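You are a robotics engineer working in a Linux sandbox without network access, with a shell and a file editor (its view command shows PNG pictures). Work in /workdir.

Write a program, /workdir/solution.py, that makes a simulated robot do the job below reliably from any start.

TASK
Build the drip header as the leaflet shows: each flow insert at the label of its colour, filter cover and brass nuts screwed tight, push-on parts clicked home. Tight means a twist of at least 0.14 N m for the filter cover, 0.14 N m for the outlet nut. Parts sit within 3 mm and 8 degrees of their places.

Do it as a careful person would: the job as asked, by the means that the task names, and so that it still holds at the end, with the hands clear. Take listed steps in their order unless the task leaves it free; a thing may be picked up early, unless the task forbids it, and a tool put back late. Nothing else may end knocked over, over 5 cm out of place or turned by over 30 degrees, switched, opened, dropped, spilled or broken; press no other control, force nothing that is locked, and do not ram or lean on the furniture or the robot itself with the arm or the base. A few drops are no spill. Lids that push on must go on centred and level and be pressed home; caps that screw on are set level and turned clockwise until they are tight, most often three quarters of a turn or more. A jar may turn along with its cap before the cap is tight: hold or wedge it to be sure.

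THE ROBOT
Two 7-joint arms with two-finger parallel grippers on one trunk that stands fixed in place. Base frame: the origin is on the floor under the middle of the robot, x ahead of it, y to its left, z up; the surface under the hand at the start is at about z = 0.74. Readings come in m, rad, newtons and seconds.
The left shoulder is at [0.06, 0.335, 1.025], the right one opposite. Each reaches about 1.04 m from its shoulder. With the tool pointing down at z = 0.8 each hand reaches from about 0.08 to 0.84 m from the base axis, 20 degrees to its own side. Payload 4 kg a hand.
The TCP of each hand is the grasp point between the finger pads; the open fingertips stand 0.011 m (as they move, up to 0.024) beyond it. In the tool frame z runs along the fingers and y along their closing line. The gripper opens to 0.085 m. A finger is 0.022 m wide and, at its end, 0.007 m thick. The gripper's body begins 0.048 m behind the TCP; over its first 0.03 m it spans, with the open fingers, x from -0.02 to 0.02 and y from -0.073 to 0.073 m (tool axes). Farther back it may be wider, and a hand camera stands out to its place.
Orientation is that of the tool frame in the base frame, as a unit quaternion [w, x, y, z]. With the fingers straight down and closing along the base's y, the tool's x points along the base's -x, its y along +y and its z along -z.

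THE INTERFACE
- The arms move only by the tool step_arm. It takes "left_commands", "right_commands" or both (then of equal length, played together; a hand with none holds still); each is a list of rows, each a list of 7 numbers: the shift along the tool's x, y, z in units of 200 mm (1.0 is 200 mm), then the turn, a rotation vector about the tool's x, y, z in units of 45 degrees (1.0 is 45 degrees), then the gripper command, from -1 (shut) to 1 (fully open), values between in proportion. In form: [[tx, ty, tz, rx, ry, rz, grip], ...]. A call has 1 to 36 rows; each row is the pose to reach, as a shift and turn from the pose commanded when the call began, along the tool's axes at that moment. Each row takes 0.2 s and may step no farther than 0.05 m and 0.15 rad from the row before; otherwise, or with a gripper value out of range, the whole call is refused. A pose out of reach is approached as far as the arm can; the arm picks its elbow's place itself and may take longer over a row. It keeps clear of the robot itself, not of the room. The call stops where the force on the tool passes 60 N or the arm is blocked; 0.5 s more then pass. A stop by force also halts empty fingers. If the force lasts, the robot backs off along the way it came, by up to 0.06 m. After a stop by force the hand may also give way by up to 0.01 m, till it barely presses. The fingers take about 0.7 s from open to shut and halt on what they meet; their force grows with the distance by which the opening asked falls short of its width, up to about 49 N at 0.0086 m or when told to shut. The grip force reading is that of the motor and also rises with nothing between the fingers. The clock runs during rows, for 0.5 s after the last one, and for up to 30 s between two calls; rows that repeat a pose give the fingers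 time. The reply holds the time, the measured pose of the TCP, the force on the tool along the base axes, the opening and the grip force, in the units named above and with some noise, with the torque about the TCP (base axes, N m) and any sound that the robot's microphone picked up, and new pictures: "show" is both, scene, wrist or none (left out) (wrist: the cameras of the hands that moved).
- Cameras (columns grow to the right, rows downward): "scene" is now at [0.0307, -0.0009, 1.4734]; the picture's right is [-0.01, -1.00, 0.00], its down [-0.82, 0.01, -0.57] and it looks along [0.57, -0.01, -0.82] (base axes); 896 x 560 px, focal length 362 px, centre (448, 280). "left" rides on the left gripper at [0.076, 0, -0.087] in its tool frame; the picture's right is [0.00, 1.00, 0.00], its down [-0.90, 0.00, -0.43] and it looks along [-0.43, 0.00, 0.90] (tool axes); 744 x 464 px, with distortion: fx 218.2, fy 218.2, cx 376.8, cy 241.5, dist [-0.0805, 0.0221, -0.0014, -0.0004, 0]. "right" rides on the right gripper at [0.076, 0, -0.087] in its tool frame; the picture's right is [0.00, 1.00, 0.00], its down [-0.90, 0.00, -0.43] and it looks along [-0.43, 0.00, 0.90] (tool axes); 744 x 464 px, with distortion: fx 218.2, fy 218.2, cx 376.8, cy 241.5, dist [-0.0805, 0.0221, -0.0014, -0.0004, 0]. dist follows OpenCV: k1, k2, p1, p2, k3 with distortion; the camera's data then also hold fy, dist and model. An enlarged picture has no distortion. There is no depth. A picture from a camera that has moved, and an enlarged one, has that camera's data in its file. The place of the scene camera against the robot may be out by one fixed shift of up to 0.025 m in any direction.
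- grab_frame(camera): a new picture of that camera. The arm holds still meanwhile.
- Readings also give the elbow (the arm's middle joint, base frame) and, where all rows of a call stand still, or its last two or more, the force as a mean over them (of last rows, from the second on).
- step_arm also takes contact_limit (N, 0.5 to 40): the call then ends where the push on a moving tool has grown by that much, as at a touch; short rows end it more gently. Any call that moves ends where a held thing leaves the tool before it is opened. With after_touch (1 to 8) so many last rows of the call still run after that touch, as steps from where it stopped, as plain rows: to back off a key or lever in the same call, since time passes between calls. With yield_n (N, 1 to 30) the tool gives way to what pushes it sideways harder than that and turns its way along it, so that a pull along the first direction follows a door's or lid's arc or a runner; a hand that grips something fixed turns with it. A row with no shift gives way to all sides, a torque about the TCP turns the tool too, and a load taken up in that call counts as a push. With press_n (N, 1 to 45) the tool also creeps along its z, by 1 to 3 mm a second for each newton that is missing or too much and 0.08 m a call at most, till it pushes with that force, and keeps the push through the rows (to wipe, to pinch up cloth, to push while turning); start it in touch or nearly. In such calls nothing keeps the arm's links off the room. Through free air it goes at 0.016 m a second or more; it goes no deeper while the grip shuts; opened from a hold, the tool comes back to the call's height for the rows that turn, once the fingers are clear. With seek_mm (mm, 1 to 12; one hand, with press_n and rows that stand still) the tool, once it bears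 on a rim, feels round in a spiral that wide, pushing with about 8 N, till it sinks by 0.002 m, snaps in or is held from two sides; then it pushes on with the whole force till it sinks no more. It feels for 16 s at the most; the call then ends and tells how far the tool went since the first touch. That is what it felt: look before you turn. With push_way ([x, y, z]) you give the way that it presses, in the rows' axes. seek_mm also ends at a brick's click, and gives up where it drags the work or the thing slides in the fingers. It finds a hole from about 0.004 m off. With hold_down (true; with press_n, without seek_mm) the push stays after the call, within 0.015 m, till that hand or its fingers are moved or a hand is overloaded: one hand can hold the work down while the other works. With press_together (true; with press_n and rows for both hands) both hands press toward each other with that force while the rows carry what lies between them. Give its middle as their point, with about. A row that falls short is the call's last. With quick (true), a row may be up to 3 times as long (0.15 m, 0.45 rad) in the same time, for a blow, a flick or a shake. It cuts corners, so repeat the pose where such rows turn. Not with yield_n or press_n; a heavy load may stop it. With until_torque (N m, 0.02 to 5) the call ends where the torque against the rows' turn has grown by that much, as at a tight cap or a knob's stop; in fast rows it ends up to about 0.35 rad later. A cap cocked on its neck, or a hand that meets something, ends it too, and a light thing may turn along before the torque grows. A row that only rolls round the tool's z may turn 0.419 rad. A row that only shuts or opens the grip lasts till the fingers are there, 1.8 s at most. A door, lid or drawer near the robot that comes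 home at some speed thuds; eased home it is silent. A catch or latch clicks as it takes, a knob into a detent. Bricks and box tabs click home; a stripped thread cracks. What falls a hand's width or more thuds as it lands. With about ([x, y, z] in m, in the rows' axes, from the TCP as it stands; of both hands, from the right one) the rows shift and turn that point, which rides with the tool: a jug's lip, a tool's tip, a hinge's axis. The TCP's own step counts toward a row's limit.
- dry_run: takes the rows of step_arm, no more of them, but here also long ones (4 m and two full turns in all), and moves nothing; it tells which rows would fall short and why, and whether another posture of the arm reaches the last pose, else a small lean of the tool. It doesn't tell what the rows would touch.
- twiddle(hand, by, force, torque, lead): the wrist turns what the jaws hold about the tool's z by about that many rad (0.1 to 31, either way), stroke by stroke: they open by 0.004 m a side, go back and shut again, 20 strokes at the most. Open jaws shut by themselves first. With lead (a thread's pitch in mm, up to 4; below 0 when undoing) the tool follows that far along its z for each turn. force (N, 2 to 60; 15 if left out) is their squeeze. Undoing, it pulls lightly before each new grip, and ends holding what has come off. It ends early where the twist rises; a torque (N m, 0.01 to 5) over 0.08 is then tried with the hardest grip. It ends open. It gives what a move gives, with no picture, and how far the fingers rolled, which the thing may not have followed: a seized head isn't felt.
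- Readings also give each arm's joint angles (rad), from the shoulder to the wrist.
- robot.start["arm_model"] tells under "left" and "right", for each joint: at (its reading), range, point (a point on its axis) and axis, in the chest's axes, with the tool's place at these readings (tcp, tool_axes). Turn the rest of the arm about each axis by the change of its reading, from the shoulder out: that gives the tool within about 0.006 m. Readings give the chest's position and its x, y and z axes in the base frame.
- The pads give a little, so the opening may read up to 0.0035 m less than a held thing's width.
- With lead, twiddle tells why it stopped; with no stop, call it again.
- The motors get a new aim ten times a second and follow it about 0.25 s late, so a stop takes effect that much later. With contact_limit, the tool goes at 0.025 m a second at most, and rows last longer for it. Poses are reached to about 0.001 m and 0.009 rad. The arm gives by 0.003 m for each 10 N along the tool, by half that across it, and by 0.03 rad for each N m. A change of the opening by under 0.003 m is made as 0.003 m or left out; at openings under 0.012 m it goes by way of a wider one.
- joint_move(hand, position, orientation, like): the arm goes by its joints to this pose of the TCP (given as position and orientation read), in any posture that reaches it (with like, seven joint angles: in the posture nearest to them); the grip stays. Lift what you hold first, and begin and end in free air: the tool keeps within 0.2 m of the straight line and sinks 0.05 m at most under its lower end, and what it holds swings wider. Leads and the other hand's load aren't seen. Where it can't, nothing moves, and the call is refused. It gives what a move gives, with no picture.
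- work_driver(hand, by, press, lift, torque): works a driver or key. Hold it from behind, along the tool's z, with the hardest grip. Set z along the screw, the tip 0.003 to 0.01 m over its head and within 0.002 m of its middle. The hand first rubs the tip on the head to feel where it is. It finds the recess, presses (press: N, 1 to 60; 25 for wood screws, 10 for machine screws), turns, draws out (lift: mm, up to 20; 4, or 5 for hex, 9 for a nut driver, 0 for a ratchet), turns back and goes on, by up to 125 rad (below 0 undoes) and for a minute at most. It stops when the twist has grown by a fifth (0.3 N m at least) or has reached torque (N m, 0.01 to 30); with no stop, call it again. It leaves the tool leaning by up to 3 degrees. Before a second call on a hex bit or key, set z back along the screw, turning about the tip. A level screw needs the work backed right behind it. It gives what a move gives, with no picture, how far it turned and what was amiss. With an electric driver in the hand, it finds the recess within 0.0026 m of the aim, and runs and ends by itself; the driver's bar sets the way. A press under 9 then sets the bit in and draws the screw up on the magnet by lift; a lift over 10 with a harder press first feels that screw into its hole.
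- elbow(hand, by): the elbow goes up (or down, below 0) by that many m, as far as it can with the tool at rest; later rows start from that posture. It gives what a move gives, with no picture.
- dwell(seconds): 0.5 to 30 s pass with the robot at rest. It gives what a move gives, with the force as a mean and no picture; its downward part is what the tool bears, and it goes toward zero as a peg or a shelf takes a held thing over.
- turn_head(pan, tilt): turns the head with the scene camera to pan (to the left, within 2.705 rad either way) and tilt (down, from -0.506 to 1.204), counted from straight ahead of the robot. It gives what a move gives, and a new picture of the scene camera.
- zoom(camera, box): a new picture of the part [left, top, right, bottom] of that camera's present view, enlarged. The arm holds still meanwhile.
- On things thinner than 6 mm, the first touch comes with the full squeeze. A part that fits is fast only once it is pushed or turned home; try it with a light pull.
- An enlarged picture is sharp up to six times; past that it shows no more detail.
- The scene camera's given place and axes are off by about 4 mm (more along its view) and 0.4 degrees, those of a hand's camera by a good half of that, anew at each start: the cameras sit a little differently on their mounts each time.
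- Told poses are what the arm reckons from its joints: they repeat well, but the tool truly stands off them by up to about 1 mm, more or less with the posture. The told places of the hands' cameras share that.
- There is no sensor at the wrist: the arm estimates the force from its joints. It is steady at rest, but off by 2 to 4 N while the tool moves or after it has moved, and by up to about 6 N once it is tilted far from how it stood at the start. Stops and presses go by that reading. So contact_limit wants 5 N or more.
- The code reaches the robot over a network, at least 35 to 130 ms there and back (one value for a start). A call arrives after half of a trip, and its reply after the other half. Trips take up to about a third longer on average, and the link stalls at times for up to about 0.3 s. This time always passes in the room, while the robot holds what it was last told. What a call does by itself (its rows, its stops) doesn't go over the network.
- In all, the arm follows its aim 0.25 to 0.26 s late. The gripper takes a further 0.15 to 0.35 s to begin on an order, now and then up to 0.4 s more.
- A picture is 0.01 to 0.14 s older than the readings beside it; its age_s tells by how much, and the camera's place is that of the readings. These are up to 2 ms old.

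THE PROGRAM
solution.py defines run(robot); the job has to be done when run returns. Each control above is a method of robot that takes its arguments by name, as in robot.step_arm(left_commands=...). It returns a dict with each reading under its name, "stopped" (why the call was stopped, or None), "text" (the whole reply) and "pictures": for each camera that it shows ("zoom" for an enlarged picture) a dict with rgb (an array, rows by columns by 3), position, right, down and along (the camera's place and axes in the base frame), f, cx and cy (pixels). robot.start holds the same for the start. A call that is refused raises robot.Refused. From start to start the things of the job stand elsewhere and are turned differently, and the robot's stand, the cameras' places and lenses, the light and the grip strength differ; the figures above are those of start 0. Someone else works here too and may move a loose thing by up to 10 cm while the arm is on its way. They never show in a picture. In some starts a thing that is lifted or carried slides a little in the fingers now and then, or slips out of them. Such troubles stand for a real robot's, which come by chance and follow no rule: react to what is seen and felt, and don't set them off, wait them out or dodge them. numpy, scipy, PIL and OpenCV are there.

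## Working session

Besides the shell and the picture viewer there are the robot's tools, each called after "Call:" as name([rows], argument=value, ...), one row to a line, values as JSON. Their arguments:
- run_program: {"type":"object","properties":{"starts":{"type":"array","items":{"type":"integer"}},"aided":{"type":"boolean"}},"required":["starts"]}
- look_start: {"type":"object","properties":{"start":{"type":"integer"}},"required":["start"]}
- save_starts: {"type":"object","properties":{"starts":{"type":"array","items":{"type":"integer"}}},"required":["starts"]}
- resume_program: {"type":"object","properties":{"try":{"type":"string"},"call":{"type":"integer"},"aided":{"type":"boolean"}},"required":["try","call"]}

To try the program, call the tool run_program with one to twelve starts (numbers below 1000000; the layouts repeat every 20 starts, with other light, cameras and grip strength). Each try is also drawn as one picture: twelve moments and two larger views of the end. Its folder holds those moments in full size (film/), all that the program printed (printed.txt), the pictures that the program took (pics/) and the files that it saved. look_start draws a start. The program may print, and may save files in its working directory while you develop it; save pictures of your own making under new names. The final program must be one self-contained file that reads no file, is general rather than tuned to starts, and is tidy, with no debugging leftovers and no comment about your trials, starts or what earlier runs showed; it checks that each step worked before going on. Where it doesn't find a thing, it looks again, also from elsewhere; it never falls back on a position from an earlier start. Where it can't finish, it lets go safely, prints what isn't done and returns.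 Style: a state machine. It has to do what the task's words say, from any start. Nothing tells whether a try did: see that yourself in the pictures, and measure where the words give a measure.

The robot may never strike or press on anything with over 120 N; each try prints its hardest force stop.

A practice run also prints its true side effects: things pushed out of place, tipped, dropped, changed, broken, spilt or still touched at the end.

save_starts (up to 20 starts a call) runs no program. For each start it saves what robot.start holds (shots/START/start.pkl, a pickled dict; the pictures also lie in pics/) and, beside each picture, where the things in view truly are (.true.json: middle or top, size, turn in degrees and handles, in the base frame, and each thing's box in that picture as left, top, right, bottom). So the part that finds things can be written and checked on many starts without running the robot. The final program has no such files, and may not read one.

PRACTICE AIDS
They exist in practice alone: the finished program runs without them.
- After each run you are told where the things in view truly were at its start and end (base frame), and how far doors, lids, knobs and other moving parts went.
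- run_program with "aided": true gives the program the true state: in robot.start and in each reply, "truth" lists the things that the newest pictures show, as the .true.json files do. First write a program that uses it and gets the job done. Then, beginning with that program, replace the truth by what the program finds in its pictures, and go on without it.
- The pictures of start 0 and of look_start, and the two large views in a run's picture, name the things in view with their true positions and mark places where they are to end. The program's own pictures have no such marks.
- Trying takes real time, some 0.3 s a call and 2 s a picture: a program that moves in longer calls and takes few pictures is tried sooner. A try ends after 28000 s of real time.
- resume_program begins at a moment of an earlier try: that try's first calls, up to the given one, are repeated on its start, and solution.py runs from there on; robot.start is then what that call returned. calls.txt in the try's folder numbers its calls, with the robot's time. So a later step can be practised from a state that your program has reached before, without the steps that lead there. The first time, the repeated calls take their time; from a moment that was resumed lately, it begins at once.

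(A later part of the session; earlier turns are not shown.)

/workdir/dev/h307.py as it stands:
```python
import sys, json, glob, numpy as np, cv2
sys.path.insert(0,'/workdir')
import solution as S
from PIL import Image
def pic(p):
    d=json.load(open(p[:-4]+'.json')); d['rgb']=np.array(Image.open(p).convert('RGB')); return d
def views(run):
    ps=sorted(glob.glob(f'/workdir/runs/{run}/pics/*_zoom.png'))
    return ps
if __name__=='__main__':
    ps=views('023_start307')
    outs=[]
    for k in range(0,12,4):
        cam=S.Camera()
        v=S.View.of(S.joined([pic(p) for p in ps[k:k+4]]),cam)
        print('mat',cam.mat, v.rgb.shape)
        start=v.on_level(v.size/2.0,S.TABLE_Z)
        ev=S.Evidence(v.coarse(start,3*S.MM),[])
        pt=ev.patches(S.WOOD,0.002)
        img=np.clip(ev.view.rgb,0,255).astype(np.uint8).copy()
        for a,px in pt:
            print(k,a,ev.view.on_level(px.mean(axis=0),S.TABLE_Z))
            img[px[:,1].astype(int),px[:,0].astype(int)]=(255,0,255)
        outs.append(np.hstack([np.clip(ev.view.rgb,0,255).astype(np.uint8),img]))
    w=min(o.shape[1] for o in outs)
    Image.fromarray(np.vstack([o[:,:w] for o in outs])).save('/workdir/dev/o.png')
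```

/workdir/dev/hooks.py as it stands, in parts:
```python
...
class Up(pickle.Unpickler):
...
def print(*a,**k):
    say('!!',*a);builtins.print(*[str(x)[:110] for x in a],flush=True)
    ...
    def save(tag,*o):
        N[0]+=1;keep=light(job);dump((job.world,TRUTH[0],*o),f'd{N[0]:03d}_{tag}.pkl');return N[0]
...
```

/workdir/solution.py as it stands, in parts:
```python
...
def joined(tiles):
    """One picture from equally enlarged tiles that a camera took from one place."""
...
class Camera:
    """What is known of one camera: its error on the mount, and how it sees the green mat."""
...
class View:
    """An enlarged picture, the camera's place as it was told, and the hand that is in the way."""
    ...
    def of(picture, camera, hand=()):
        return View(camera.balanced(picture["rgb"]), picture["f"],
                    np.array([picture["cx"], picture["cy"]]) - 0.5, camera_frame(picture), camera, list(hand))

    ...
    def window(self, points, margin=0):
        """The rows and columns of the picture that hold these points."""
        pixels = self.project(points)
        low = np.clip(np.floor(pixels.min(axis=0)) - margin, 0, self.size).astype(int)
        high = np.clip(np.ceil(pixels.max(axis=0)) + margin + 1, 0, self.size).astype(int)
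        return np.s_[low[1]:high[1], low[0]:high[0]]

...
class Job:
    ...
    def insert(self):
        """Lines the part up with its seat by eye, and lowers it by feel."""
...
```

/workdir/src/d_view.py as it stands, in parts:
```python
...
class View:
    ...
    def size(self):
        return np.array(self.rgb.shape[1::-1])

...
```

Call:
run_program(starts=[7000,7001,7004,7007,7008,7011,7013,7014,7015,7016,7018,7019], aided=false)

```text
start 7000: the program ran to its end; ended at 1840 s after 974 calls; force stops 0; side effects: none; picture: runs/032_start7000/film.png
truly, at the start (base frame, m): filter screen middle [0.664, 0.255, 0.773], turned -122.0 degrees; pressure cartridge middle [0.47, 0.168, 0.758], turned 96.0 degrees; blue flow insert middle [0.568, 0.079, 0.756], turned 79.0 degrees; yellow flow insert middle [0.519, 0.197, 0.756], turned -106.0 degrees; green flow insert middle [0.559, -0.029, 0.756], turned -41.0 degrees; orange flow insert middle [0.404, 0.02, 0.756], turned 162.0 degrees; filter cover middle [0.438, 0.377, 0.763], turned -8.0 degrees; cartridge cap middle [0.675, 0.44, 0.757], turned -65.0 degrees; pressure gauge middle [0.379, 0.215, 0.76], turned 136.0 degrees; air vent middle [0.457, 0.248, 0.751], turned 131.0 degrees; valve handwheel middle [0.439, 0.088, 0.748], turned -2.0 degrees; valve handwheel middle [0.729, -0.304, 0.748], turned 3.0 degrees; valve handwheel middle [0.713, -0.231, 0.748], turned -169.0 degrees; valve handwheel middle [0.416, -0.101, 0.748], turned 69.0 degrees; outlet nut middle [0.515, -0.116, 0.754], turned -11.0 degrees; outlet nut middle [0.35, -0.102, 0.754], turned -9.0 degrees
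truly, at the end (base frame, m): filter screen middle [0.722, 0.12, 0.825], turned -16.0 degrees; pressure cartridge middle [0.722, 0.059, 0.808], turned 50.0 degrees; blue flow insert middle [0.624, 0.025, 0.8], turned 109.0 degrees; yellow flow insert middle [0.624, -0.035, 0.8], turned -1.0 degrees; green flow insert middle [0.624, -0.095, 0.8], turned -86.0 degrees; orange flow insert middle [0.624, -0.155, 0.8], turned 103.0 degrees; filter cover middle [0.722, 0.12, 0.828], turned -22.0 degrees; cartridge cap middle [0.722, 0.06, 0.811], turned 178.0 degrees; pressure gauge middle [0.722, -0.065, 0.809], turned 15.0 degrees; air vent middle [0.722, -0.185, 0.811], turned 90.0 degrees; valve handwheel middle [0.676, -0.035, 0.796], turned 12.0 degrees; valve handwheel middle [0.676, 0.025, 0.796], turned 153.0 degrees; valve handwheel middle [0.676, -0.155, 0.796], turned -153.0 degrees; valve handwheel middle [0.676, -0.095, 0.796], turned 159.0 degrees; outlet nut middle [0.624, 0.025, 0.812], turned -137.0 degrees; outlet nut middle [0.624, -0.095, 0.812], turned -177.0 degrees
The drip header is built.

start 7001: the program ran to its end; ended at 1992 s after 1008 calls; force stops 0; side effects: none; picture: runs/032_start7001/film.png
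truly, at the start (base frame, m): filter screen middle [0.413, -0.043, 0.773], turned 92.0 degrees; pressure cartridge middle [0.39, 0.034, 0.758], turned 32.0 degrees; blue flow insert middle [0.462, 0.028, 0.756], turned -163.0 degrees; yellow flow insert middle [0.584, 0.252, 0.756], turned -70.0 degrees; green flow insert middle [0.488, -0.023, 0.756], turned 117.0 degrees; orange flow insert middle [0.538, 0.191, 0.762], turned -87.0 degrees; filter cover middle [0.403, 0.145, 0.763], turned -147.0 degrees; cartridge cap middle [0.461, 0.293, 0.757], turned -131.0 degrees; pressure gauge middle [0.588, 0.437, 0.76], turned -171.0 degrees; air vent middle [0.371, 0.264, 0.751], turned 148.0 degrees; valve handwheel middle [0.35, -0.093, 0.748], turned -37.0 degrees; valve handwheel middle [0.557, 0.003, 0.748], turned -34.0 degrees; valve handwheel middle [0.67, -0.323, 0.748], turned -170.0 degrees; valve handwheel middle [0.499, -0.137, 0.748], turned -102.0 degrees; outlet nut middle [0.562, -0.114, 0.754], turned 31.0 degrees; outlet nut middle [0.505, -0.216, 0.754], turned 56.0 degrees
truly, at the end (base frame, m): filter screen middle [0.721, 0.17, 0.825], turned -163.0 degrees; pressure cartridge middle [0.722, 0.11, 0.808], turned -58.0 degrees; blue flow insert middle [0.624, 0.074, 0.8], turned 77.0 degrees; yellow flow insert middle [0.624, 0.015, 0.8], turned 36.0 degrees; green flow insert middle [0.624, -0.045, 0.8], turned 102.0 degrees; orange flow insert middle [0.624, -0.105, 0.8], turned 63.0 degrees; filter cover middle [0.722, 0.17, 0.828], turned 169.0 degrees; cartridge cap middle [0.722, 0.11, 0.811], turned 153.0 degrees; pressure gauge middle [0.722, -0.015, 0.809], turned -142.0 degrees; air vent middle [0.722, -0.135, 0.811], turned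 105.0 degrees; valve handwheel middle [0.676, -0.105, 0.796], turned 7.0 degrees; valve handwheel middle [0.676, 0.075, 0.796], turned -4.0 degrees; valve handwheel middle [0.676, -0.045, 0.796], turned 143.0 degrees; valve handwheel middle [0.676, 0.015, 0.796], turned 154.0 degrees; outlet nut middle [0.624, -0.045, 0.812], turned 179.0 degrees; outlet nut middle [0.624, 0.075, 0.812], turned 34.0 degrees
GRASP: the brass nut is not in the fingers as it should be
The drip header is built.

start 7004: the program ran to its end; ended at 1911 s after 1027 calls; force stops 0; side effects: none; picture: runs/032_start7004/film.png
truly, at the start (base frame, m): filter screen middle [0.52, -0.067, 0.773], turned 57.0 degrees; pressure cartridge middle [0.579, -0.189, 0.758], turned 3.0 degrees; blue flow insert middle [0.563, -0.102, 0.756], turned 33.0 degrees; yellow flow insert middle [0.508, 0.024, 0.756], turned 130.0 degrees; green flow insert middle [0.597, -0.071, 0.756], turned -123.0 degrees; orange flow insert middle [0.634, 0.158, 0.746], turned 3.0 degrees; filter cover middle [0.447, 0.23, 0.763], turned 126.0 degrees; cartridge cap middle [0.461, -0.171, 0.757], turned 20.0 degrees; pressure gauge middle [0.734, 0.232, 0.76], turned -20.0 degrees; air vent middle [0.523, 0.212, 0.752], turned 121.0 degrees; valve handwheel middle [0.533, -0.22, 0.748], turned 80.0 degrees; valve handwheel middle [0.473, -0.295, 0.748], turned 158.0 degrees; valve handwheel middle [0.605, -0.117, 0.748], turned 24.0 degrees; valve handwheel middle [0.418, -0.375, 0.748], turned -34.0 degrees; outlet nut middle [0.58, -0.249, 0.754], turned -180.0 degrees; outlet nut middle [0.697, -0.296, 0.754], turned -133.0 degrees
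truly, at the end (base frame, m): filter screen middle [0.772, 0.07, 0.825], turned 117.0 degrees; pressure cartridge middle [0.772, 0.009, 0.808], turned 122.0 degrees; blue flow insert middle [0.674, -0.025, 0.8], turned -148.0 degrees; yellow flow insert middle [0.674, -0.086, 0.8], turned 114.0 degrees; green flow insert middle [0.674, -0.145, 0.8], turned -123.0 degrees; orange flow insert middle [0.674, -0.205, 0.8], turned 14.0 degrees; filter cover middle [0.772, 0.07, 0.828], turned 65.0 degrees; cartridge cap middle [0.772, 0.01, 0.811], turned 160.0 degrees; pressure gauge middle [0.772, -0.115, 0.809], turned -125.0 degrees; air vent middle [0.772, -0.235, 0.811], turned 91.0 degrees; valve handwheel middle [0.726, -0.025, 0.796], turned -22.0 degrees; valve handwheel middle [0.726, -0.145, 0.796], turned 22.0 degrees; valve handwheel middle [0.726, -0.085, 0.796], turned 159.0 degrees; valve handwheel middle [0.726, -0.205, 0.796], turned 145.0 degrees; outlet nut middle [0.674, -0.025, 0.812], turned 15.0 degrees; outlet nut middle [0.674, -0.205, 0.812], turned 164.0 degrees
GRASP: the brass nut is not in the fingers as it should be
The drip header is built.

start 7007: the program ran to its end; ended at 1767 s after 964 calls; force stops 0; side effects: none; picture: runs/032_start7007/film.png
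truly, at the start (base frame, m): filter screen middle [0.445, 0.284, 0.773], turned 157.0 degrees; pressure cartridge middle [0.47, 0.028, 0.758], turned 108.0 degrees; blue flow insert middle [0.532, -0.057, 0.756], turned -130.0 degrees; yellow flow insert middle [0.528, 0.166, 0.762], turned -90.0 degrees; green flow insert middle [0.53, -0.022, 0.756], turned -168.0 degrees; orange flow insert middle [0.343, 0.039, 0.756], turned -123.0 degrees; filter cover middle [0.352, 0.22, 0.763], turned 134.0 degrees; cartridge cap middle [0.377, -0.028, 0.757], turned 178.0 degrees; pressure gauge middle [0.688, 0.401, 0.76], turned -15.0 degrees; air vent middle [0.764, 0.232, 0.751], turned 116.0 degrees; valve handwheel middle [0.599, -0.5, 0.748], turned -89.0 degrees; valve handwheel middle [0.383, -0.177, 0.748], turned -45.0 degrees; valve handwheel middle [0.595, -0.448, 0.748], turned -89.0 degrees; valve handwheel middle [0.464, -0.214, 0.748], turned 130.0 degrees; outlet nut middle [0.559, -0.114, 0.754], turned 17.0 degrees; outlet nut middle [0.639, -0.264, 0.754], turned -42.0 degrees
truly, at the end (base frame, m): filter screen middle [0.722, 0.12, 0.825], turned 97.0 degrees; pressure cartridge middle [0.722, 0.06, 0.808], turned -27.0 degrees; blue flow insert middle [0.624, 0.025, 0.8], turned -41.0 degrees; yellow flow insert middle [0.624, -0.035, 0.8], turned 180.0 degrees; green flow insert middle [0.624, -0.095, 0.8], turned 135.0 degrees; orange flow insert middle [0.624, -0.155, 0.8], turned -167.0 degrees; filter cover middle [0.722, 0.12, 0.828], turned 136.0 degrees; cartridge cap middle [0.722, 0.06, 0.811], turned 126.0 degrees; pressure gauge middle [0.722, -0.065, 0.809], turned -15.0 degrees; air vent middle [0.722, -0.185, 0.811], turned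 105.0 degrees; valve handwheel middle [0.676, -0.035, 0.796], turned 113.0 degrees; valve handwheel middle [0.676, -0.155, 0.796], turned 148.0 degrees; valve handwheel middle [0.676, -0.095, 0.796], turned -1.0 degrees; valve handwheel middle [0.676, 0.025, 0.796], turned -49.0 degrees; outlet nut middle [0.624, -0.155, 0.812], turned 173.0 degrees; outlet nut middle [0.624, -0.095, 0.812], turned 172.0 degrees
The drip header is built.

start 7008: the program ran to its end; ended at 2048 s after 1077 calls; force stops 0; side effects: none; picture: runs/032_start7008/film.png
truly, at the start (base frame, m): filter screen middle [0.491, 0.251, 0.773], turned -103.0 degrees; pressure cartridge middle [0.598, -0.133, 0.758], turned -118.0 degrees; blue flow insert middle [0.618, 0.127, 0.756], turned -175.0 degrees; yellow flow insert middle [0.474, 0.202, 0.756], turned 97.0 degrees; green flow insert middle [0.578, 0.084, 0.762], turned -90.0 degrees; orange flow insert middle [0.658, 0.232, 0.756], turned 14.0 degrees; filter cover middle [0.383, 0.239, 0.763], turned 177.0 degrees; cartridge cap middle [0.385, 0.016, 0.757], turned -156.0 degrees; pressure gauge middle [0.469, 0.135, 0.76], turned -148.0 degrees; air vent middle [0.613, 0.453, 0.751], turned -146.0 degrees; valve handwheel middle [0.532, -0.132, 0.748], turned 15.0 degrees; valve handwheel middle [0.59, -0.412, 0.748], turned 70.0 degrees; valve handwheel middle [0.375, -0.071, 0.748], turned 37.0 degrees; valve handwheel middle [0.482, -0.313, 0.748], turned -141.0 degrees; outlet nut middle [0.54, -0.057, 0.754], turned -106.0 degrees; outlet nut middle [0.641, -0.193, 0.754], turned 162.0 degrees
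truly, at the end (base frame, m): filter screen middle [0.772, 0.169, 0.825], turned -72.0 degrees; pressure cartridge middle [0.772, 0.109, 0.808], turned -58.0 degrees; blue flow insert middle [0.674, 0.075, 0.8], turned -145.0 degrees; yellow flow insert middle [0.674, 0.015, 0.8], turned 81.0 degrees; green flow insert middle [0.674, -0.045, 0.8], turned -135.0 degrees; orange flow insert middle [0.674, -0.105, 0.8], turned 58.0 degrees; filter cover middle [0.772, 0.17, 0.828], turned 135.0 degrees; cartridge cap middle [0.772, 0.11, 0.811], turned 166.0 degrees; pressure gauge middle [0.772, -0.015, 0.809], turned 106.0 degrees; air vent middle [0.772, -0.135, 0.811], turned 119.0 degrees; valve handwheel middle [0.726, 0.075, 0.796], turned 120.0 degrees; valve handwheel middle [0.726, -0.045, 0.796], turned 27.0 degrees; valve handwheel middle [0.726, 0.015, 0.796], turned 129.0 degrees; valve handwheel middle [0.726, -0.105, 0.796], turned -66.0 degrees; outlet nut middle [0.674, 0.075, 0.812], turned 31.0 degrees; outlet nut middle [0.674, -0.045, 0.812], turned 180.0 degrees
GRASP: the fingers met something beside the cartridge cap
The drip header is built.

start 7011: the program ran to its end; ended at 1867 s after 1029 calls; force stops 0; side effects: none; picture: runs/032_start7011/film.png
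truly, at the start (base frame, m): filter screen middle [0.464, 0.021, 0.773], turned 118.0 degrees; pressure cartridge middle [0.468, -0.223, 0.758], turned -66.0 degrees; blue flow insert middle [0.528, 0.078, 0.762], turned -90.0 degrees; yellow flow insert middle [0.399, 0.082, 0.756], turned -66.0 degrees; green flow insert middle [0.573, 0.114, 0.756], turned 85.0 degrees; orange flow insert middle [0.528, 0.122, 0.762], turned -90.0 degrees; filter cover middle [0.408, 0.368, 0.763], turned -95.0 degrees; cartridge cap middle [0.726, 0.338, 0.757], turned 60.0 degrees; pressure gauge middle [0.503, 0.363, 0.76], turned 87.0 degrees; air vent middle [0.35, 0.205, 0.752], turned -167.0 degrees; valve handwheel middle [0.651, -0.351, 0.748], turned -149.0 degrees; valve handwheel middle [0.368, -0.076, 0.748], turned 129.0 degrees; valve handwheel middle [0.462, -0.321, 0.748], turned 129.0 degrees; valve handwheel middle [0.554, -0.031, 0.748], turned 169.0 degrees; outlet nut middle [0.546, -0.093, 0.754], turned -161.0 degrees; outlet nut middle [0.489, -0.112, 0.754], turned -134.0 degrees
truly, at the end (base frame, m): filter screen middle [0.722, 0.12, 0.825], turned 58.0 degrees; pressure cartridge middle [0.722, 0.059, 0.808], turned 100.0 degrees; blue flow insert middle [0.624, 0.025, 0.8], turned -166.0 degrees; yellow flow insert middle [0.624, -0.035, 0.8], turned -157.0 degrees; green flow insert middle [0.624, -0.095, 0.8], turned 25.0 degrees; orange flow insert middle [0.624, -0.155, 0.8], turned -150.0 degrees; filter cover middle [0.722, 0.12, 0.828], turned 135.0 degrees; cartridge cap middle [0.722, 0.06, 0.811], turned 136.0 degrees; pressure gauge middle [0.722, -0.065, 0.809], turned 88.0 degrees; air vent middle [0.722, -0.185, 0.811],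 turned 127.0 degrees; valve handwheel middle [0.676, -0.035, 0.796], turned 80.0 degrees; valve handwheel middle [0.676, -0.155, 0.796], turned -37.0 degrees; valve handwheel middle [0.676, -0.095, 0.796], turned 84.0 degrees; valve handwheel middle [0.676, 0.025, 0.796], turned -176.0 degrees; outlet nut middle [0.624, -0.035, 0.812], turned 62.0 degrees; outlet nut middle [0.624, 0.025, 0.812], turned -151.0 degrees
The drip header is built.

start 7013: the program ran to its end; ended at 1927 s after 1036 calls; force stops 0; side effects: none; picture: runs/032_start7013/film.png
truly, at the start (base frame, m): filter screen middle [0.402, 0.036, 0.773], turned -129.0 degrees; pressure cartridge middle [0.433, -0.025, 0.758], turned 23.0 degrees; blue flow insert middle [0.521, 0.017, 0.756], turned 143.0 degrees; yellow flow insert middle [0.569, 0.198, 0.756], turned 133.0 degrees; green flow insert middle [0.559, 0.027, 0.756], turned -160.0 degrees; orange flow insert middle [0.466, 0.049, 0.756], turned 77.0 degrees; filter cover middle [0.304, 0.107, 0.763], turned -142.0 degrees; cartridge cap middle [0.496, 0.413, 0.757], turned 157.0 degrees; pressure gauge middle [0.49, 0.3, 0.76], turned -155.0 degrees; air vent middle [0.417, 0.442, 0.751], turned -115.0 degrees; valve handwheel middle [0.536, -0.346, 0.748], turned 98.0 degrees; valve handwheel middle [0.521, -0.025, 0.748], turned -29.0 degrees; valve handwheel middle [0.31, -0.183, 0.748], turned 18.0 degrees; valve handwheel middle [0.449, -0.182, 0.748], turned 147.0 degrees; outlet nut middle [0.548, -0.124, 0.754], turned 180.0 degrees; outlet nut middle [0.49, -0.102, 0.754], turned 164.0 degrees
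truly, at the end (base frame, m): filter screen middle [0.722, 0.17, 0.825], turned -24.0 degrees; pressure cartridge middle [0.722, 0.109, 0.808], turned -82.0 degrees; blue flow insert middle [0.624, 0.075, 0.8], turned 69.0 degrees; yellow flow insert middle [0.624, 0.015, 0.8], turned 164.0 degrees; green flow insert middle [0.624, -0.045, 0.8], turned -176.0 degrees; orange flow insert middle [0.624, -0.105, 0.8], turned 32.0 degrees; filter cover middle [0.722, 0.17, 0.828], turned 165.0 degrees; cartridge cap middle [0.722, 0.11, 0.811], turned 152.0 degrees; pressure gauge middle [0.722, -0.015, 0.809], turned -106.0 degrees; air vent middle [0.722, -0.135, 0.811], turned 47.0 degrees; valve handwheel middle [0.676, -0.045, 0.796], turned 59.0 degrees; valve handwheel middle [0.676, 0.075, 0.796], turned 137.0 degrees; valve handwheel middle [0.676, -0.105, 0.796], turned 93.0 degrees; valve handwheel middle [0.676, 0.015, 0.796], turned 42.0 degrees; outlet nut middle [0.624, -0.045, 0.812], turned -174.0 degrees; outlet nut middle [0.624, 0.075, 0.812], turned 26.0 degrees
GRASP: the part slipped out of the left hand
The drip header is built.

start 7014: the program ran to its end; ended at 1837 s after 954 calls; force stops 0; side effects: none; picture: runs/032_start7014/film.png
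truly, at the start (base frame, m): filter screen middle [0.376, -0.165, 0.773], turned -154.0 degrees; pressure cartridge middle [0.461, -0.094, 0.758], turned 143.0 degrees; blue flow insert middle [0.496, 0.05, 0.756], turned -99.0 degrees; yellow flow insert middle [0.659, 0.219, 0.756], turned -146.0 degrees; green flow insert middle [0.521, -0.055, 0.756], turned -164.0 degrees; orange flow insert middle [0.62, 0.2, 0.756], turned 29.0 degrees; filter cover middle [0.43, 0.344, 0.763], turned 102.0 degrees; cartridge cap middle [0.351, 0.102, 0.757], turned -94.0 degrees; pressure gauge middle [0.289, 0.196, 0.76], turned -128.0 degrees; air vent middle [0.696, 0.347, 0.752], turned 124.0 degrees; valve handwheel middle [0.444, 0.135, 0.748], turned 19.0 degrees; valve handwheel middle [0.411, -0.248, 0.748], turned 31.0 degrees; valve handwheel middle [0.446, 0.021, 0.748], turned 77.0 degrees; valve handwheel middle [0.465, -0.342, 0.748], turned 38.0 degrees; outlet nut middle [0.539, -0.156, 0.754], turned -145.0 degrees; outlet nut middle [0.546, -0.239, 0.754], turned 57.0 degrees
truly, at the end (base frame, m): filter screen middle [0.722, 0.12, 0.825], turned -34.0 degrees; pressure cartridge middle [0.722, 0.06, 0.808], turned -51.0 degrees; blue flow insert middle [0.624, 0.025, 0.8], turned -174.0 degrees; yellow flow insert middle [0.624, -0.035, 0.8], turned -26.0 degrees; green flow insert middle [0.624, -0.095, 0.8], turned 151.0 degrees; orange flow insert middle [0.624, -0.155, 0.8], turned 44.0 degrees; filter cover middle [0.722, 0.12, 0.828], turned 135.0 degrees; cartridge cap middle [0.722, 0.06, 0.811], turned -179.0 degrees; pressure gauge middle [0.722, -0.065, 0.809], turned 127.0 degrees; air vent middle [0.722, -0.185, 0.811], turned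 80.0 degrees; valve handwheel middle [0.676, -0.035, 0.796], turned -116.0 degrees; valve handwheel middle [0.676, -0.155, 0.796], turned 120.0 degrees; valve handwheel middle [0.676, 0.025, 0.796], turned -103.0 degrees; valve handwheel middle [0.676, -0.095, 0.796], turned 127.0 degrees; outlet nut middle [0.624, -0.035, 0.812], turned -105.0 degrees; outlet nut middle [0.624, -0.095, 0.812], turned 179.0 degrees
The drip header is built.

start 7015: the program ran to its end; ended at 1850 s after 1007 calls; force stops 0; side effects: none; picture: runs/032_start7015/film.png
truly, at the start (base frame, m): filter screen middle [0.476, 0.348, 0.773], turned 101.0 degrees; pressure cartridge middle [0.552, -0.048, 0.758], turned 17.0 degrees; blue flow insert middle [0.572, 0.041, 0.756], turned -12.0 degrees; yellow flow insert middle [0.572, 0.156, 0.756], turned 84.0 degrees; green flow insert middle [0.458, -0.039, 0.756], turned -116.0 degrees; orange flow insert middle [0.528, 0.122, 0.762], turned -90.0 degrees; filter cover middle [0.551, 0.402, 0.763], turned 55.0 degrees; cartridge cap middle [0.382, 0.025, 0.757], turned -16.0 degrees; pressure gauge middle [0.66, 0.268, 0.76], turned -130.0 degrees; air vent middle [0.465, 0.091, 0.751], turned 128.0 degrees; valve handwheel middle [0.547, -0.437, 0.748], turned 74.0 degrees; valve handwheel middle [0.381, -0.031, 0.748], turned -100.0 degrees; valve handwheel middle [0.45, -0.28, 0.748], turned 172.0 degrees; valve handwheel middle [0.506, -0.326, 0.748], turned 88.0 degrees; outlet nut middle [0.449, -0.107, 0.754], turned 77.0 degrees; outlet nut middle [0.47, -0.192, 0.754], turned -57.0 degrees
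truly, at the end (base frame, m): filter screen middle [0.722, 0.119, 0.825], turned 40.0 degrees; pressure cartridge middle [0.722, 0.06, 0.808], turned -117.0 degrees; blue flow insert middle [0.624, 0.025, 0.8], turned 33.0 degrees; yellow flow insert middle [0.624, -0.035, 0.8], turned 131.0 degrees; green flow insert middle [0.624, -0.095, 0.8], turned -176.0 degrees; orange flow insert middle [0.624, -0.155, 0.8], turned -150.0 degrees; filter cover middle [0.722, 0.12, 0.828], turned 119.0 degrees; cartridge cap middle [0.722, 0.06, 0.811], turned 135.0 degrees; pressure gauge middle [0.722, -0.065, 0.809], turned -128.0 degrees; air vent middle [0.722, -0.185, 0.811], turned 103.0 degrees; valve handwheel middle [0.676, -0.035, 0.796], turned -60.0 degrees; valve handwheel middle [0.676, 0.025, 0.796], turned 80.0 degrees; valve handwheel middle [0.676, -0.155, 0.796], turned -128.0 degrees; valve handwheel middle [0.676, -0.095, 0.796], turned 177.0 degrees; outlet nut middle [0.624, 0.025, 0.812], turned -137.0 degrees; outlet nut middle [0.624, -0.095, 0.812], turned 15.0 degrees
The drip header is built.

start 7016: the program ran to its end; ended at 1898 s after 1015 calls; force stops 0; side effects: none; picture: runs/032_start7016/film.png
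truly, at the start (base frame, m): filter screen middle [0.549, 0.246, 0.773], turned 84.0 degrees; pressure cartridge middle [0.744, 0.249, 0.758], turned -142.0 degrees; blue flow insert middle [0.621, 0.089, 0.756], turned 119.0 degrees; yellow flow insert middle [0.519, 0.102, 0.756], turned -108.0 degrees; green flow insert middle [0.616, 0.026, 0.756], turned 127.0 degrees; orange flow insert middle [0.51, 0.071, 0.756], turned -96.0 degrees; filter cover middle [0.498, 0.344, 0.763], turned 172.0 degrees; cartridge cap middle [0.507, 0.021, 0.757], turned -91.0 degrees; pressure gauge middle [0.707, 0.196, 0.76], turned -103.0 degrees; air vent middle [0.441, 0.186, 0.752], turned -19.0 degrees; valve handwheel middle [0.479, -0.23, 0.748], turned -136.0 degrees; valve handwheel middle [0.545, -0.135, 0.748], turned 110.0 degrees; valve handwheel middle [0.499, -0.04, 0.748], turned -34.0 degrees; valve handwheel middle [0.474, -0.292, 0.748], turned 43.0 degrees; outlet nut middle [0.602, -0.059, 0.754], turned 161.0 degrees; outlet nut middle [0.628, -0.232, 0.755], turned -178.0 degrees
truly, at the end (base frame, m): filter screen middle [0.772, 0.12, 0.825], turned 144.0 degrees; pressure cartridge middle [0.772, 0.06, 0.808], turned 158.0 degrees; blue flow insert middle [0.674, 0.024, 0.8], turned 0.0 degrees; yellow flow insert middle [0.674, -0.035, 0.8], turned 103.0 degrees; green flow insert middle [0.674, -0.095, 0.8], turned 38.0 degrees; orange flow insert middle [0.674, -0.155, 0.8], turned -110.0 degrees; filter cover middle [0.772, 0.12, 0.828], turned 120.0 degrees; cartridge cap middle [0.772, 0.06, 0.811], turned 156.0 degrees; pressure gauge middle [0.772, -0.065, 0.809], turned -147.0 degrees; air vent middle [0.772, -0.185, 0.811], turned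 109.0 degrees; valve handwheel middle [0.726, -0.095, 0.796], turned 88.0 degrees; valve handwheel middle [0.726, 0.025, 0.796], turned 7.0 degrees; valve handwheel middle [0.726, -0.035, 0.796], turned -154.0 degrees; valve handwheel middle [0.726, -0.155, 0.796], turned 73.0 degrees; outlet nut middle [0.674, -0.155, 0.812], turned 179.0 degrees; outlet nut middle [0.674, 0.025, 0.812], turned 28.0 degrees
The drip header is built.

start 7018: the program ran to its end; ended at 1984 s after 1017 calls; force stops 0; side effects: none; picture: runs/032_start7018/film.png
truly, at the start (base frame, m): filter screen middle [0.441, 0.013, 0.773], turned 28.0 degrees; pressure cartridge middle [0.437, -0.103, 0.758], turned 128.0 degrees; blue flow insert middle [0.443, 0.181, 0.746], turned -84.0 degrees; yellow flow insert middle [0.619, 0.25, 0.756], turned 117.0 degrees; green flow insert middle [0.497, 0.033, 0.756], turned -138.0 degrees; orange flow insert middle [0.571, 0.185, 0.756], turned -40.0 degrees; filter cover middle [0.312, 0.278, 0.763], turned -162.0 degrees; cartridge cap middle [0.74, 0.314, 0.757], turned 166.0 degrees; pressure gauge middle [0.306, 0.182, 0.76], turned -110.0 degrees; air vent middle [0.412, 0.294, 0.751], turned -161.0 degrees; valve handwheel middle [0.595, -0.355, 0.748], turned -108.0 degrees; valve handwheel middle [0.417, 0.214, 0.748], turned -145.0 degrees; valve handwheel middle [0.555, 0.054, 0.748], turned 100.0 degrees; valve handwheel middle [0.326, -0.135, 0.748], turned 153.0 degrees; outlet nut middle [0.534, -0.036, 0.754], turned -112.0 degrees; outlet nut middle [0.557, -0.143, 0.754], turned -20.0 degrees
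truly, at the end (base frame, m): filter screen middle [0.722, 0.17, 0.825], turned 133.0 degrees; pressure cartridge middle [0.722, 0.11, 0.808], turned -68.0 degrees; blue flow insert middle [0.624, 0.075, 0.8], turned -121.0 degrees; yellow flow insert middle [0.624, 0.015, 0.8], turned -138.0 degrees; green flow insert middle [0.624, -0.045, 0.8], turned -153.0 degrees; orange flow insert middle [0.624, -0.105, 0.8], turned -25.0 degrees; filter cover middle [0.722, 0.17, 0.828], turned 128.0 degrees; cartridge cap middle [0.722, 0.11, 0.811], turned 161.0 degrees; pressure gauge middle [0.722, -0.015, 0.809], turned 175.0 degrees; air vent middle [0.722, -0.135, 0.811], turned 105.0 degrees; valve handwheel middle [0.676, 0.015, 0.796], turned 118.0 degrees; valve handwheel middle [0.676, -0.045, 0.796], turned 125.0 degrees; valve handwheel middle [0.676, 0.075, 0.796], turned 131.0 degrees; valve handwheel middle [0.676, -0.105, 0.796], turned 33.0 degrees; outlet nut middle [0.624, 0.015, 0.812], turned 60.0 degrees; outlet nut middle [0.624, -0.045, 0.812], turned 44.0 degrees
The drip header is built.

start 7019: the program ran to its end; ended at 1940 s after 1027 calls; force stops 0; side effects: none; picture: runs/032_start7019/film.png
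truly, at the start (base frame, m): filter screen middle [0.535, 0.004, 0.773], turned 125.0 degrees; pressure cartridge middle [0.443, -0.026, 0.758], turned -60.0 degrees; blue flow insert middle [0.534, 0.108, 0.762], turned -93.0 degrees; yellow flow insert middle [0.431, 0.136, 0.756], turned 89.0 degrees; green flow insert middle [0.531, 0.064, 0.762], turned -93.0 degrees; orange flow insert middle [0.625, 0.288, 0.756], turned 2.0 degrees; filter cover middle [0.366, 0.32, 0.763], turned -112.0 degrees; cartridge cap middle [0.375, 0.021, 0.757], turned 106.0 degrees; pressure gauge middle [0.441, 0.075, 0.76], turned -106.0 degrees; air vent middle [0.5, 0.494, 0.751], turned -156.0 degrees; valve handwheel middle [0.526, -0.266, 0.748], turned -27.0 degrees; valve handwheel middle [0.63, -0.201, 0.748], turned -173.0 degrees; valve handwheel middle [0.351, -0.197, 0.748], turned 88.0 degrees; valve handwheel middle [0.451, -0.28, 0.748], turned 111.0 degrees; outlet nut middle [0.505, -0.078, 0.754], turned -62.0 degrees; outlet nut middle [0.409, -0.126, 0.754], turned 65.0 degrees
truly, at the end (base frame, m): filter screen middle [0.722, 0.17, 0.825], turned -131.0 degrees; pressure cartridge middle [0.723, 0.11, 0.808], turned -45.0 degrees; blue flow insert middle [0.625, 0.075, 0.8], turned 12.0 degrees; yellow flow insert middle [0.624, 0.015, 0.8], turned 89.0 degrees; green flow insert middle [0.624, -0.045, 0.8], turned -93.0 degrees; orange flow insert middle [0.624, -0.105, 0.8], turned 153.0 degrees; filter cover middle [0.722, 0.17, 0.828], turned -122.0 degrees; cartridge cap middle [0.722, 0.11, 0.811], turned 152.0 degrees; pressure gauge middle [0.722, -0.015, 0.809], turned 134.0 degrees; air vent middle [0.722, -0.135, 0.811], turned 105.0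 degrees; valve handwheel middle [0.676, -0.045, 0.796], turned -154.0 degrees; valve handwheel middle [0.676, 0.075, 0.796], turned -68.0 degrees; valve handwheel middle [0.676, -0.105, 0.796], turned 178.0 degrees; valve handwheel middle [0.676, 0.015, 0.796], turned -159.0 degrees; outlet nut middle [0.624, -0.105, 0.812], turned 18.0 degrees; outlet nut middle [0.624, 0.015, 0.812], turned -167.0 degrees
BRING: the part slipped out of the right hand
The drip header is built.
```

```bash
cd /workdir && export OMP_NUM_THREADS=1 && md5sum solution.py runs/032_start7019/solution.py && python3 - <<'E'
import sys,glob,os,numpy as np,cv2
sys.path.insert(0,'/workdir'); sys.path.insert(0,'/workdir/dev')
import solution as S
from h307 import pic
from PIL import Image
H={7000:(.624,-.065),7001:(.624,-.015),7004:(.674,-.115),7007:(.624,-.065),7008:(.674,-.015),7011:(.624,-.065),7013:(.624,-.015),7014:(.624,-.065),7015:(.624,-.065),7016:(.674,-.065),7018:(.624,-.015),7019:(.624,-.015)}
ims=[]
for n,(x,y) in H.items():
    ps=sorted(glob.glob(f'runs/032_start{n}/pics/*_zoom.png'),key=lambda p:int(os.path.basename(p).split('_')[0]))
    J=S.joined([pic(p) for p in ps[-4:]]); v=S.View.of(J,S.Camera())
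    win=v.window(np.array([[x-.07,y-.17,.74],[x-.07,y+.26,.74],[x+.14,y-.17,.88],[x+.14,y+.26,.88]]))
    im=cv2.resize(J['rgb'][win],(520,330),interpolation=cv2.INTER_AREA); cv2.putText(im,f'{n} call {os.path.basename(ps[-1]).split("_")[0]}',(5,20),0,.6,(255,255,0),2); ims.append(im)
Image.fromarray(np.vstack([np.hstack(ims[k:k+3]) for k in range(0,12,3)])).save('dev/o.png')
E
```

```text
b81b14f47cfb9adeb346c0942ba5b44f  solution.py
b81b14f47cfb9adeb346c0942ba5b44f  runs/032_start7019/solution.pyTraceback (most recent call last):
  File "<stdin>", line 10, in <module>
  File "/workdir/solution.py", line 551, in joined
    rgb[top:top + height, left:left + width] = tile["rgb"]
    ~~~^^^^^^^^^^^^^^^^^^^^^^^^^^^^^^^^^^^^^
ValueError: could not broadcast input array from shape (462,744,3) into shape (560,896,3)
```

View /workdir/dev/o.png

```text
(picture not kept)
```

```bash
cd /workdir && rm dev/o.png; ls runs/032_start7000/film; python3 - <<'E'
import glob,os,json,numpy as np,cv2
from PIL import Image
ims=[]
for d in sorted(glob.glob('runs/032_start*')):
    ps=sorted(glob.glob(d+'/pics/*_zoom.png'),key=lambda p:int(os.path.basename(p).split('_')[0]))
    print(d,len(ps),[(os.path.basename(p)[:-9],Image.open(p).size[0]) for p in ps[-5:]])
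    im=Image.open(d+'/film.png').convert('RGB'); a=np.array(im)
    fr=sorted(glob.glob(d+'/film/*.png'))
E
python3 -c "
from PIL import Image;import glob
for p in sorted(glob.glob('/workdir/runs/032_start7000/film/*.png'))[-4:]: print(p,Image.open(p).size)"
```

```text
00_0s.png
01_57s.png
02_108s.png
03_172s.png
04_284s.png
05_452s.png
06_621s.png
07_854s.png
08_1062s.png
09_1316s.png
10_1541s.png
11_1840s.png
runs/032_start7000 99 [('1031', 896), ('1032', 896), ('1033', 896), ('1034', 896), ('1036', 744)]
runs/032_start7001 104 [('1065', 896), ('1066', 896), ('1067', 896), ('1068', 896), ('1071', 744)]
runs/032_start7004 105 [('1083', 896), ('1084', 896), ('1085', 896), ('1086', 896), ('1089', 744)]
runs/032_start7007 95 [('1022', 896), ('1023', 896), ('1024', 896), ('1025', 896), ('1027', 744)]
runs/032_start7008 111 [('1135', 896), ('1136', 896), ('1137', 896), ('1138', 896), ('1141', 744)]
runs/032_start7011 104 [('1086', 896), ('1087', 896), ('1088', 896), ('1089', 896), ('1091', 744)]
runs/032_start7013 107 [('1093', 896), ('1094', 896), ('1095', 896), ('1096', 896), ('1098', 744)]
runs/032_start7014 95 [('1010', 896), ('1011', 896), ('1012', 896), ('1013', 896), ('1015', 744)]
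runs/032_start7015 100 [('1066', 744), ('1068', 896), ('1069', 896), ('1070', 896), ('1071', 896)]
runs/032_start7016 102 [('1074', 744), ('1076', 896), ('1077', 896), ('1078', 896), ('1079', 896)]
runs/032_start7018 106 [('1075', 896), ('1076', 896), ('1077', 896), ('1078', 896), ('1080', 744)]
runs/032_start7019 104 [('1084', 896), ('1085', 896), ('1086', 896), ('1087', 896), ('1089', 744)]
/workdir/runs/032_start7000/film/08_1062s.png (640, 400)
/workdir/runs/032_start7000/film/09_1316s.png (640, 400)
/workdir/runs/032_start7000/film/10_1541s.png (640, 400)
/workdir/runs/032_start7000/film/11_1840s.png (640, 400)
```

```bash
cd /workdir && export OMP_NUM_THREADS=1 && python3 - <<'E'
import sys,glob,os,numpy as np,cv2
sys.path.insert(0,'/workdir'); sys.path.insert(0,'/workdir/dev')
import solution as S
from h307 import pic
from PIL import Image
H={7000:(.624,-.065),7001:(.624,-.015),7004:(.674,-.115),7007:(.624,-.065),7008:(.674,-.015),7011:(.624,-.065),7013:(.624,-.015),7014:(.624,-.065),7015:(.624,-.065),7016:(.674,-.065),7018:(.624,-.015),7019:(.624,-.015)}
ims=[]
for n,(x,y) in H.items():
    ps=sorted(glob.glob(f'runs/032_start{n}/pics/*_zoom.png'),key=lambda p:int(os.path.basename(p).split('_')[0]))
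    ps=[p for p in ps[-6:] if Image.open(p).size[0]==896][-4:]
    J=S.joined([pic(p) for p in ps]); v=S.View.of(J,S.Camera())
    win=v.window(np.array([[x-.07,y-.17,.74],[x-.07,y+.26,.74],[x+.14,y-.17,.88],[x+.14,y+.26,.88]]))
    im=cv2.resize(J['rgb'][win],(520,300),interpolation=cv2.INTER_AREA); cv2.putText(im,f'{n}',(5,20),0,.6,(255,255,0),2); ims.append(im)
Image.fromarray(np.vstack([np.hstack(ims[k:k+3]) for k in range(0,12,3)])).save('dev/ends.png')
E
```

```text
(no output)
```

View /workdir/dev/ends.png

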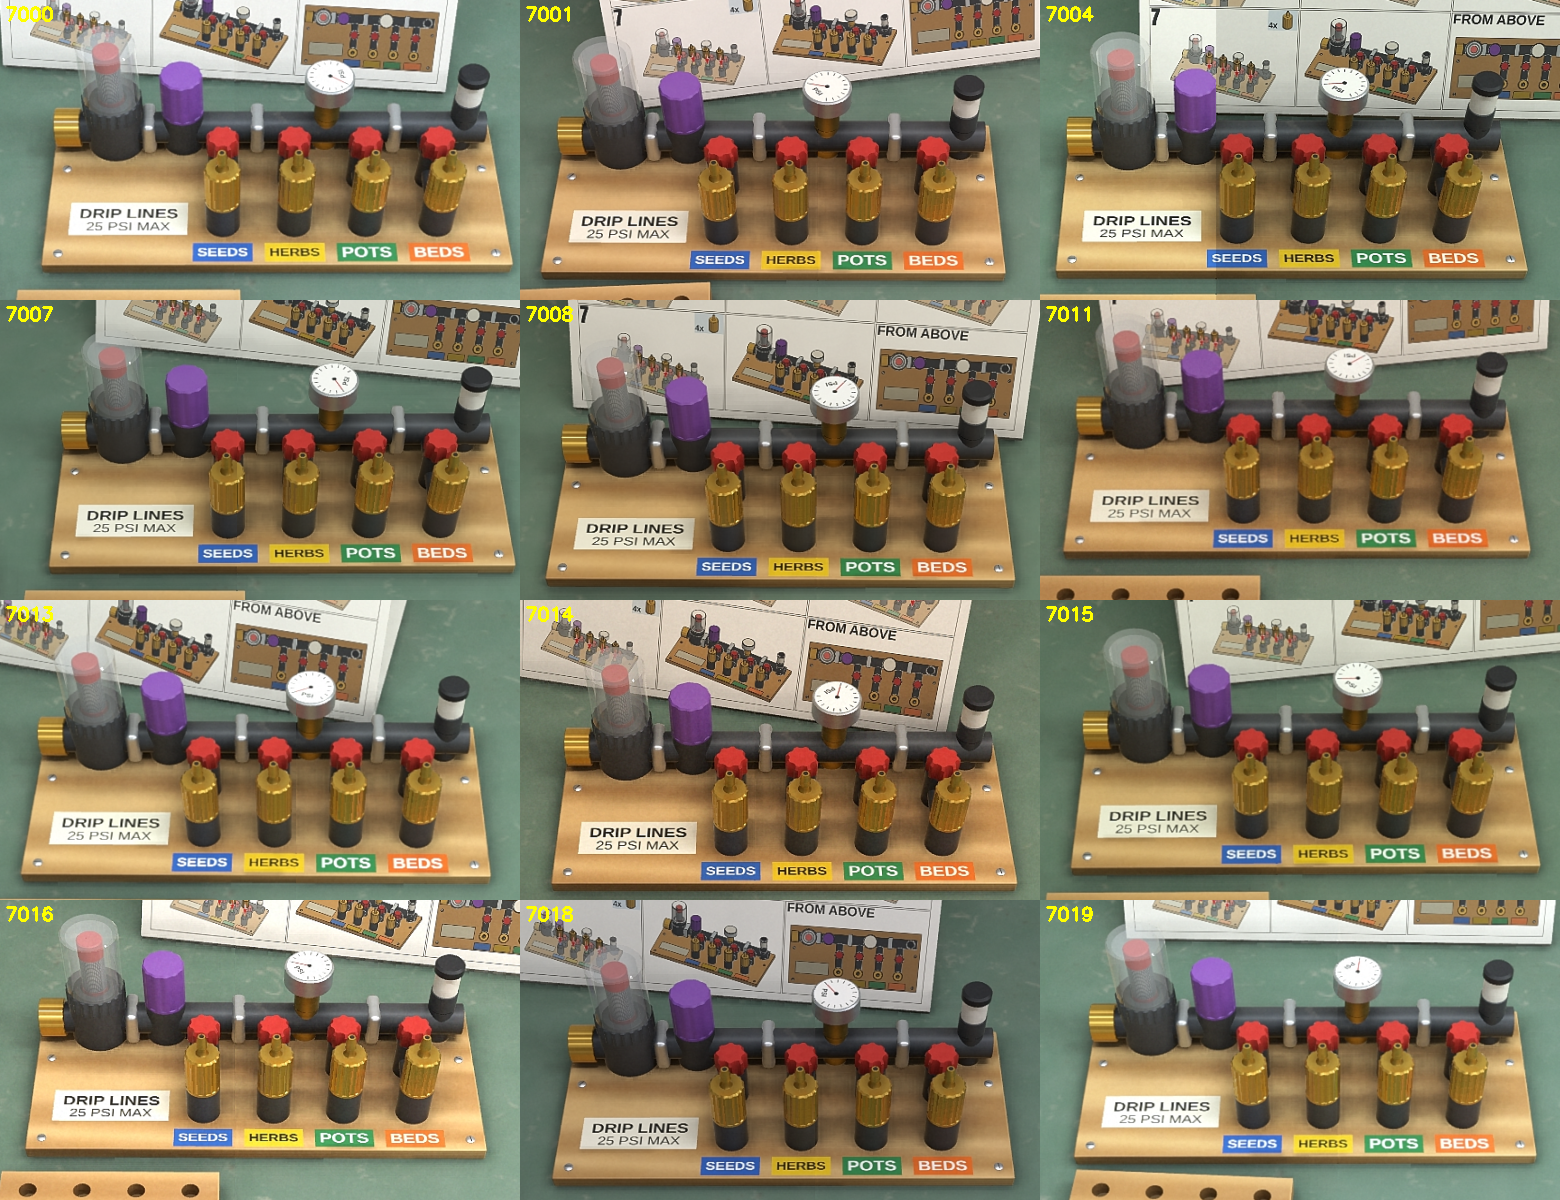

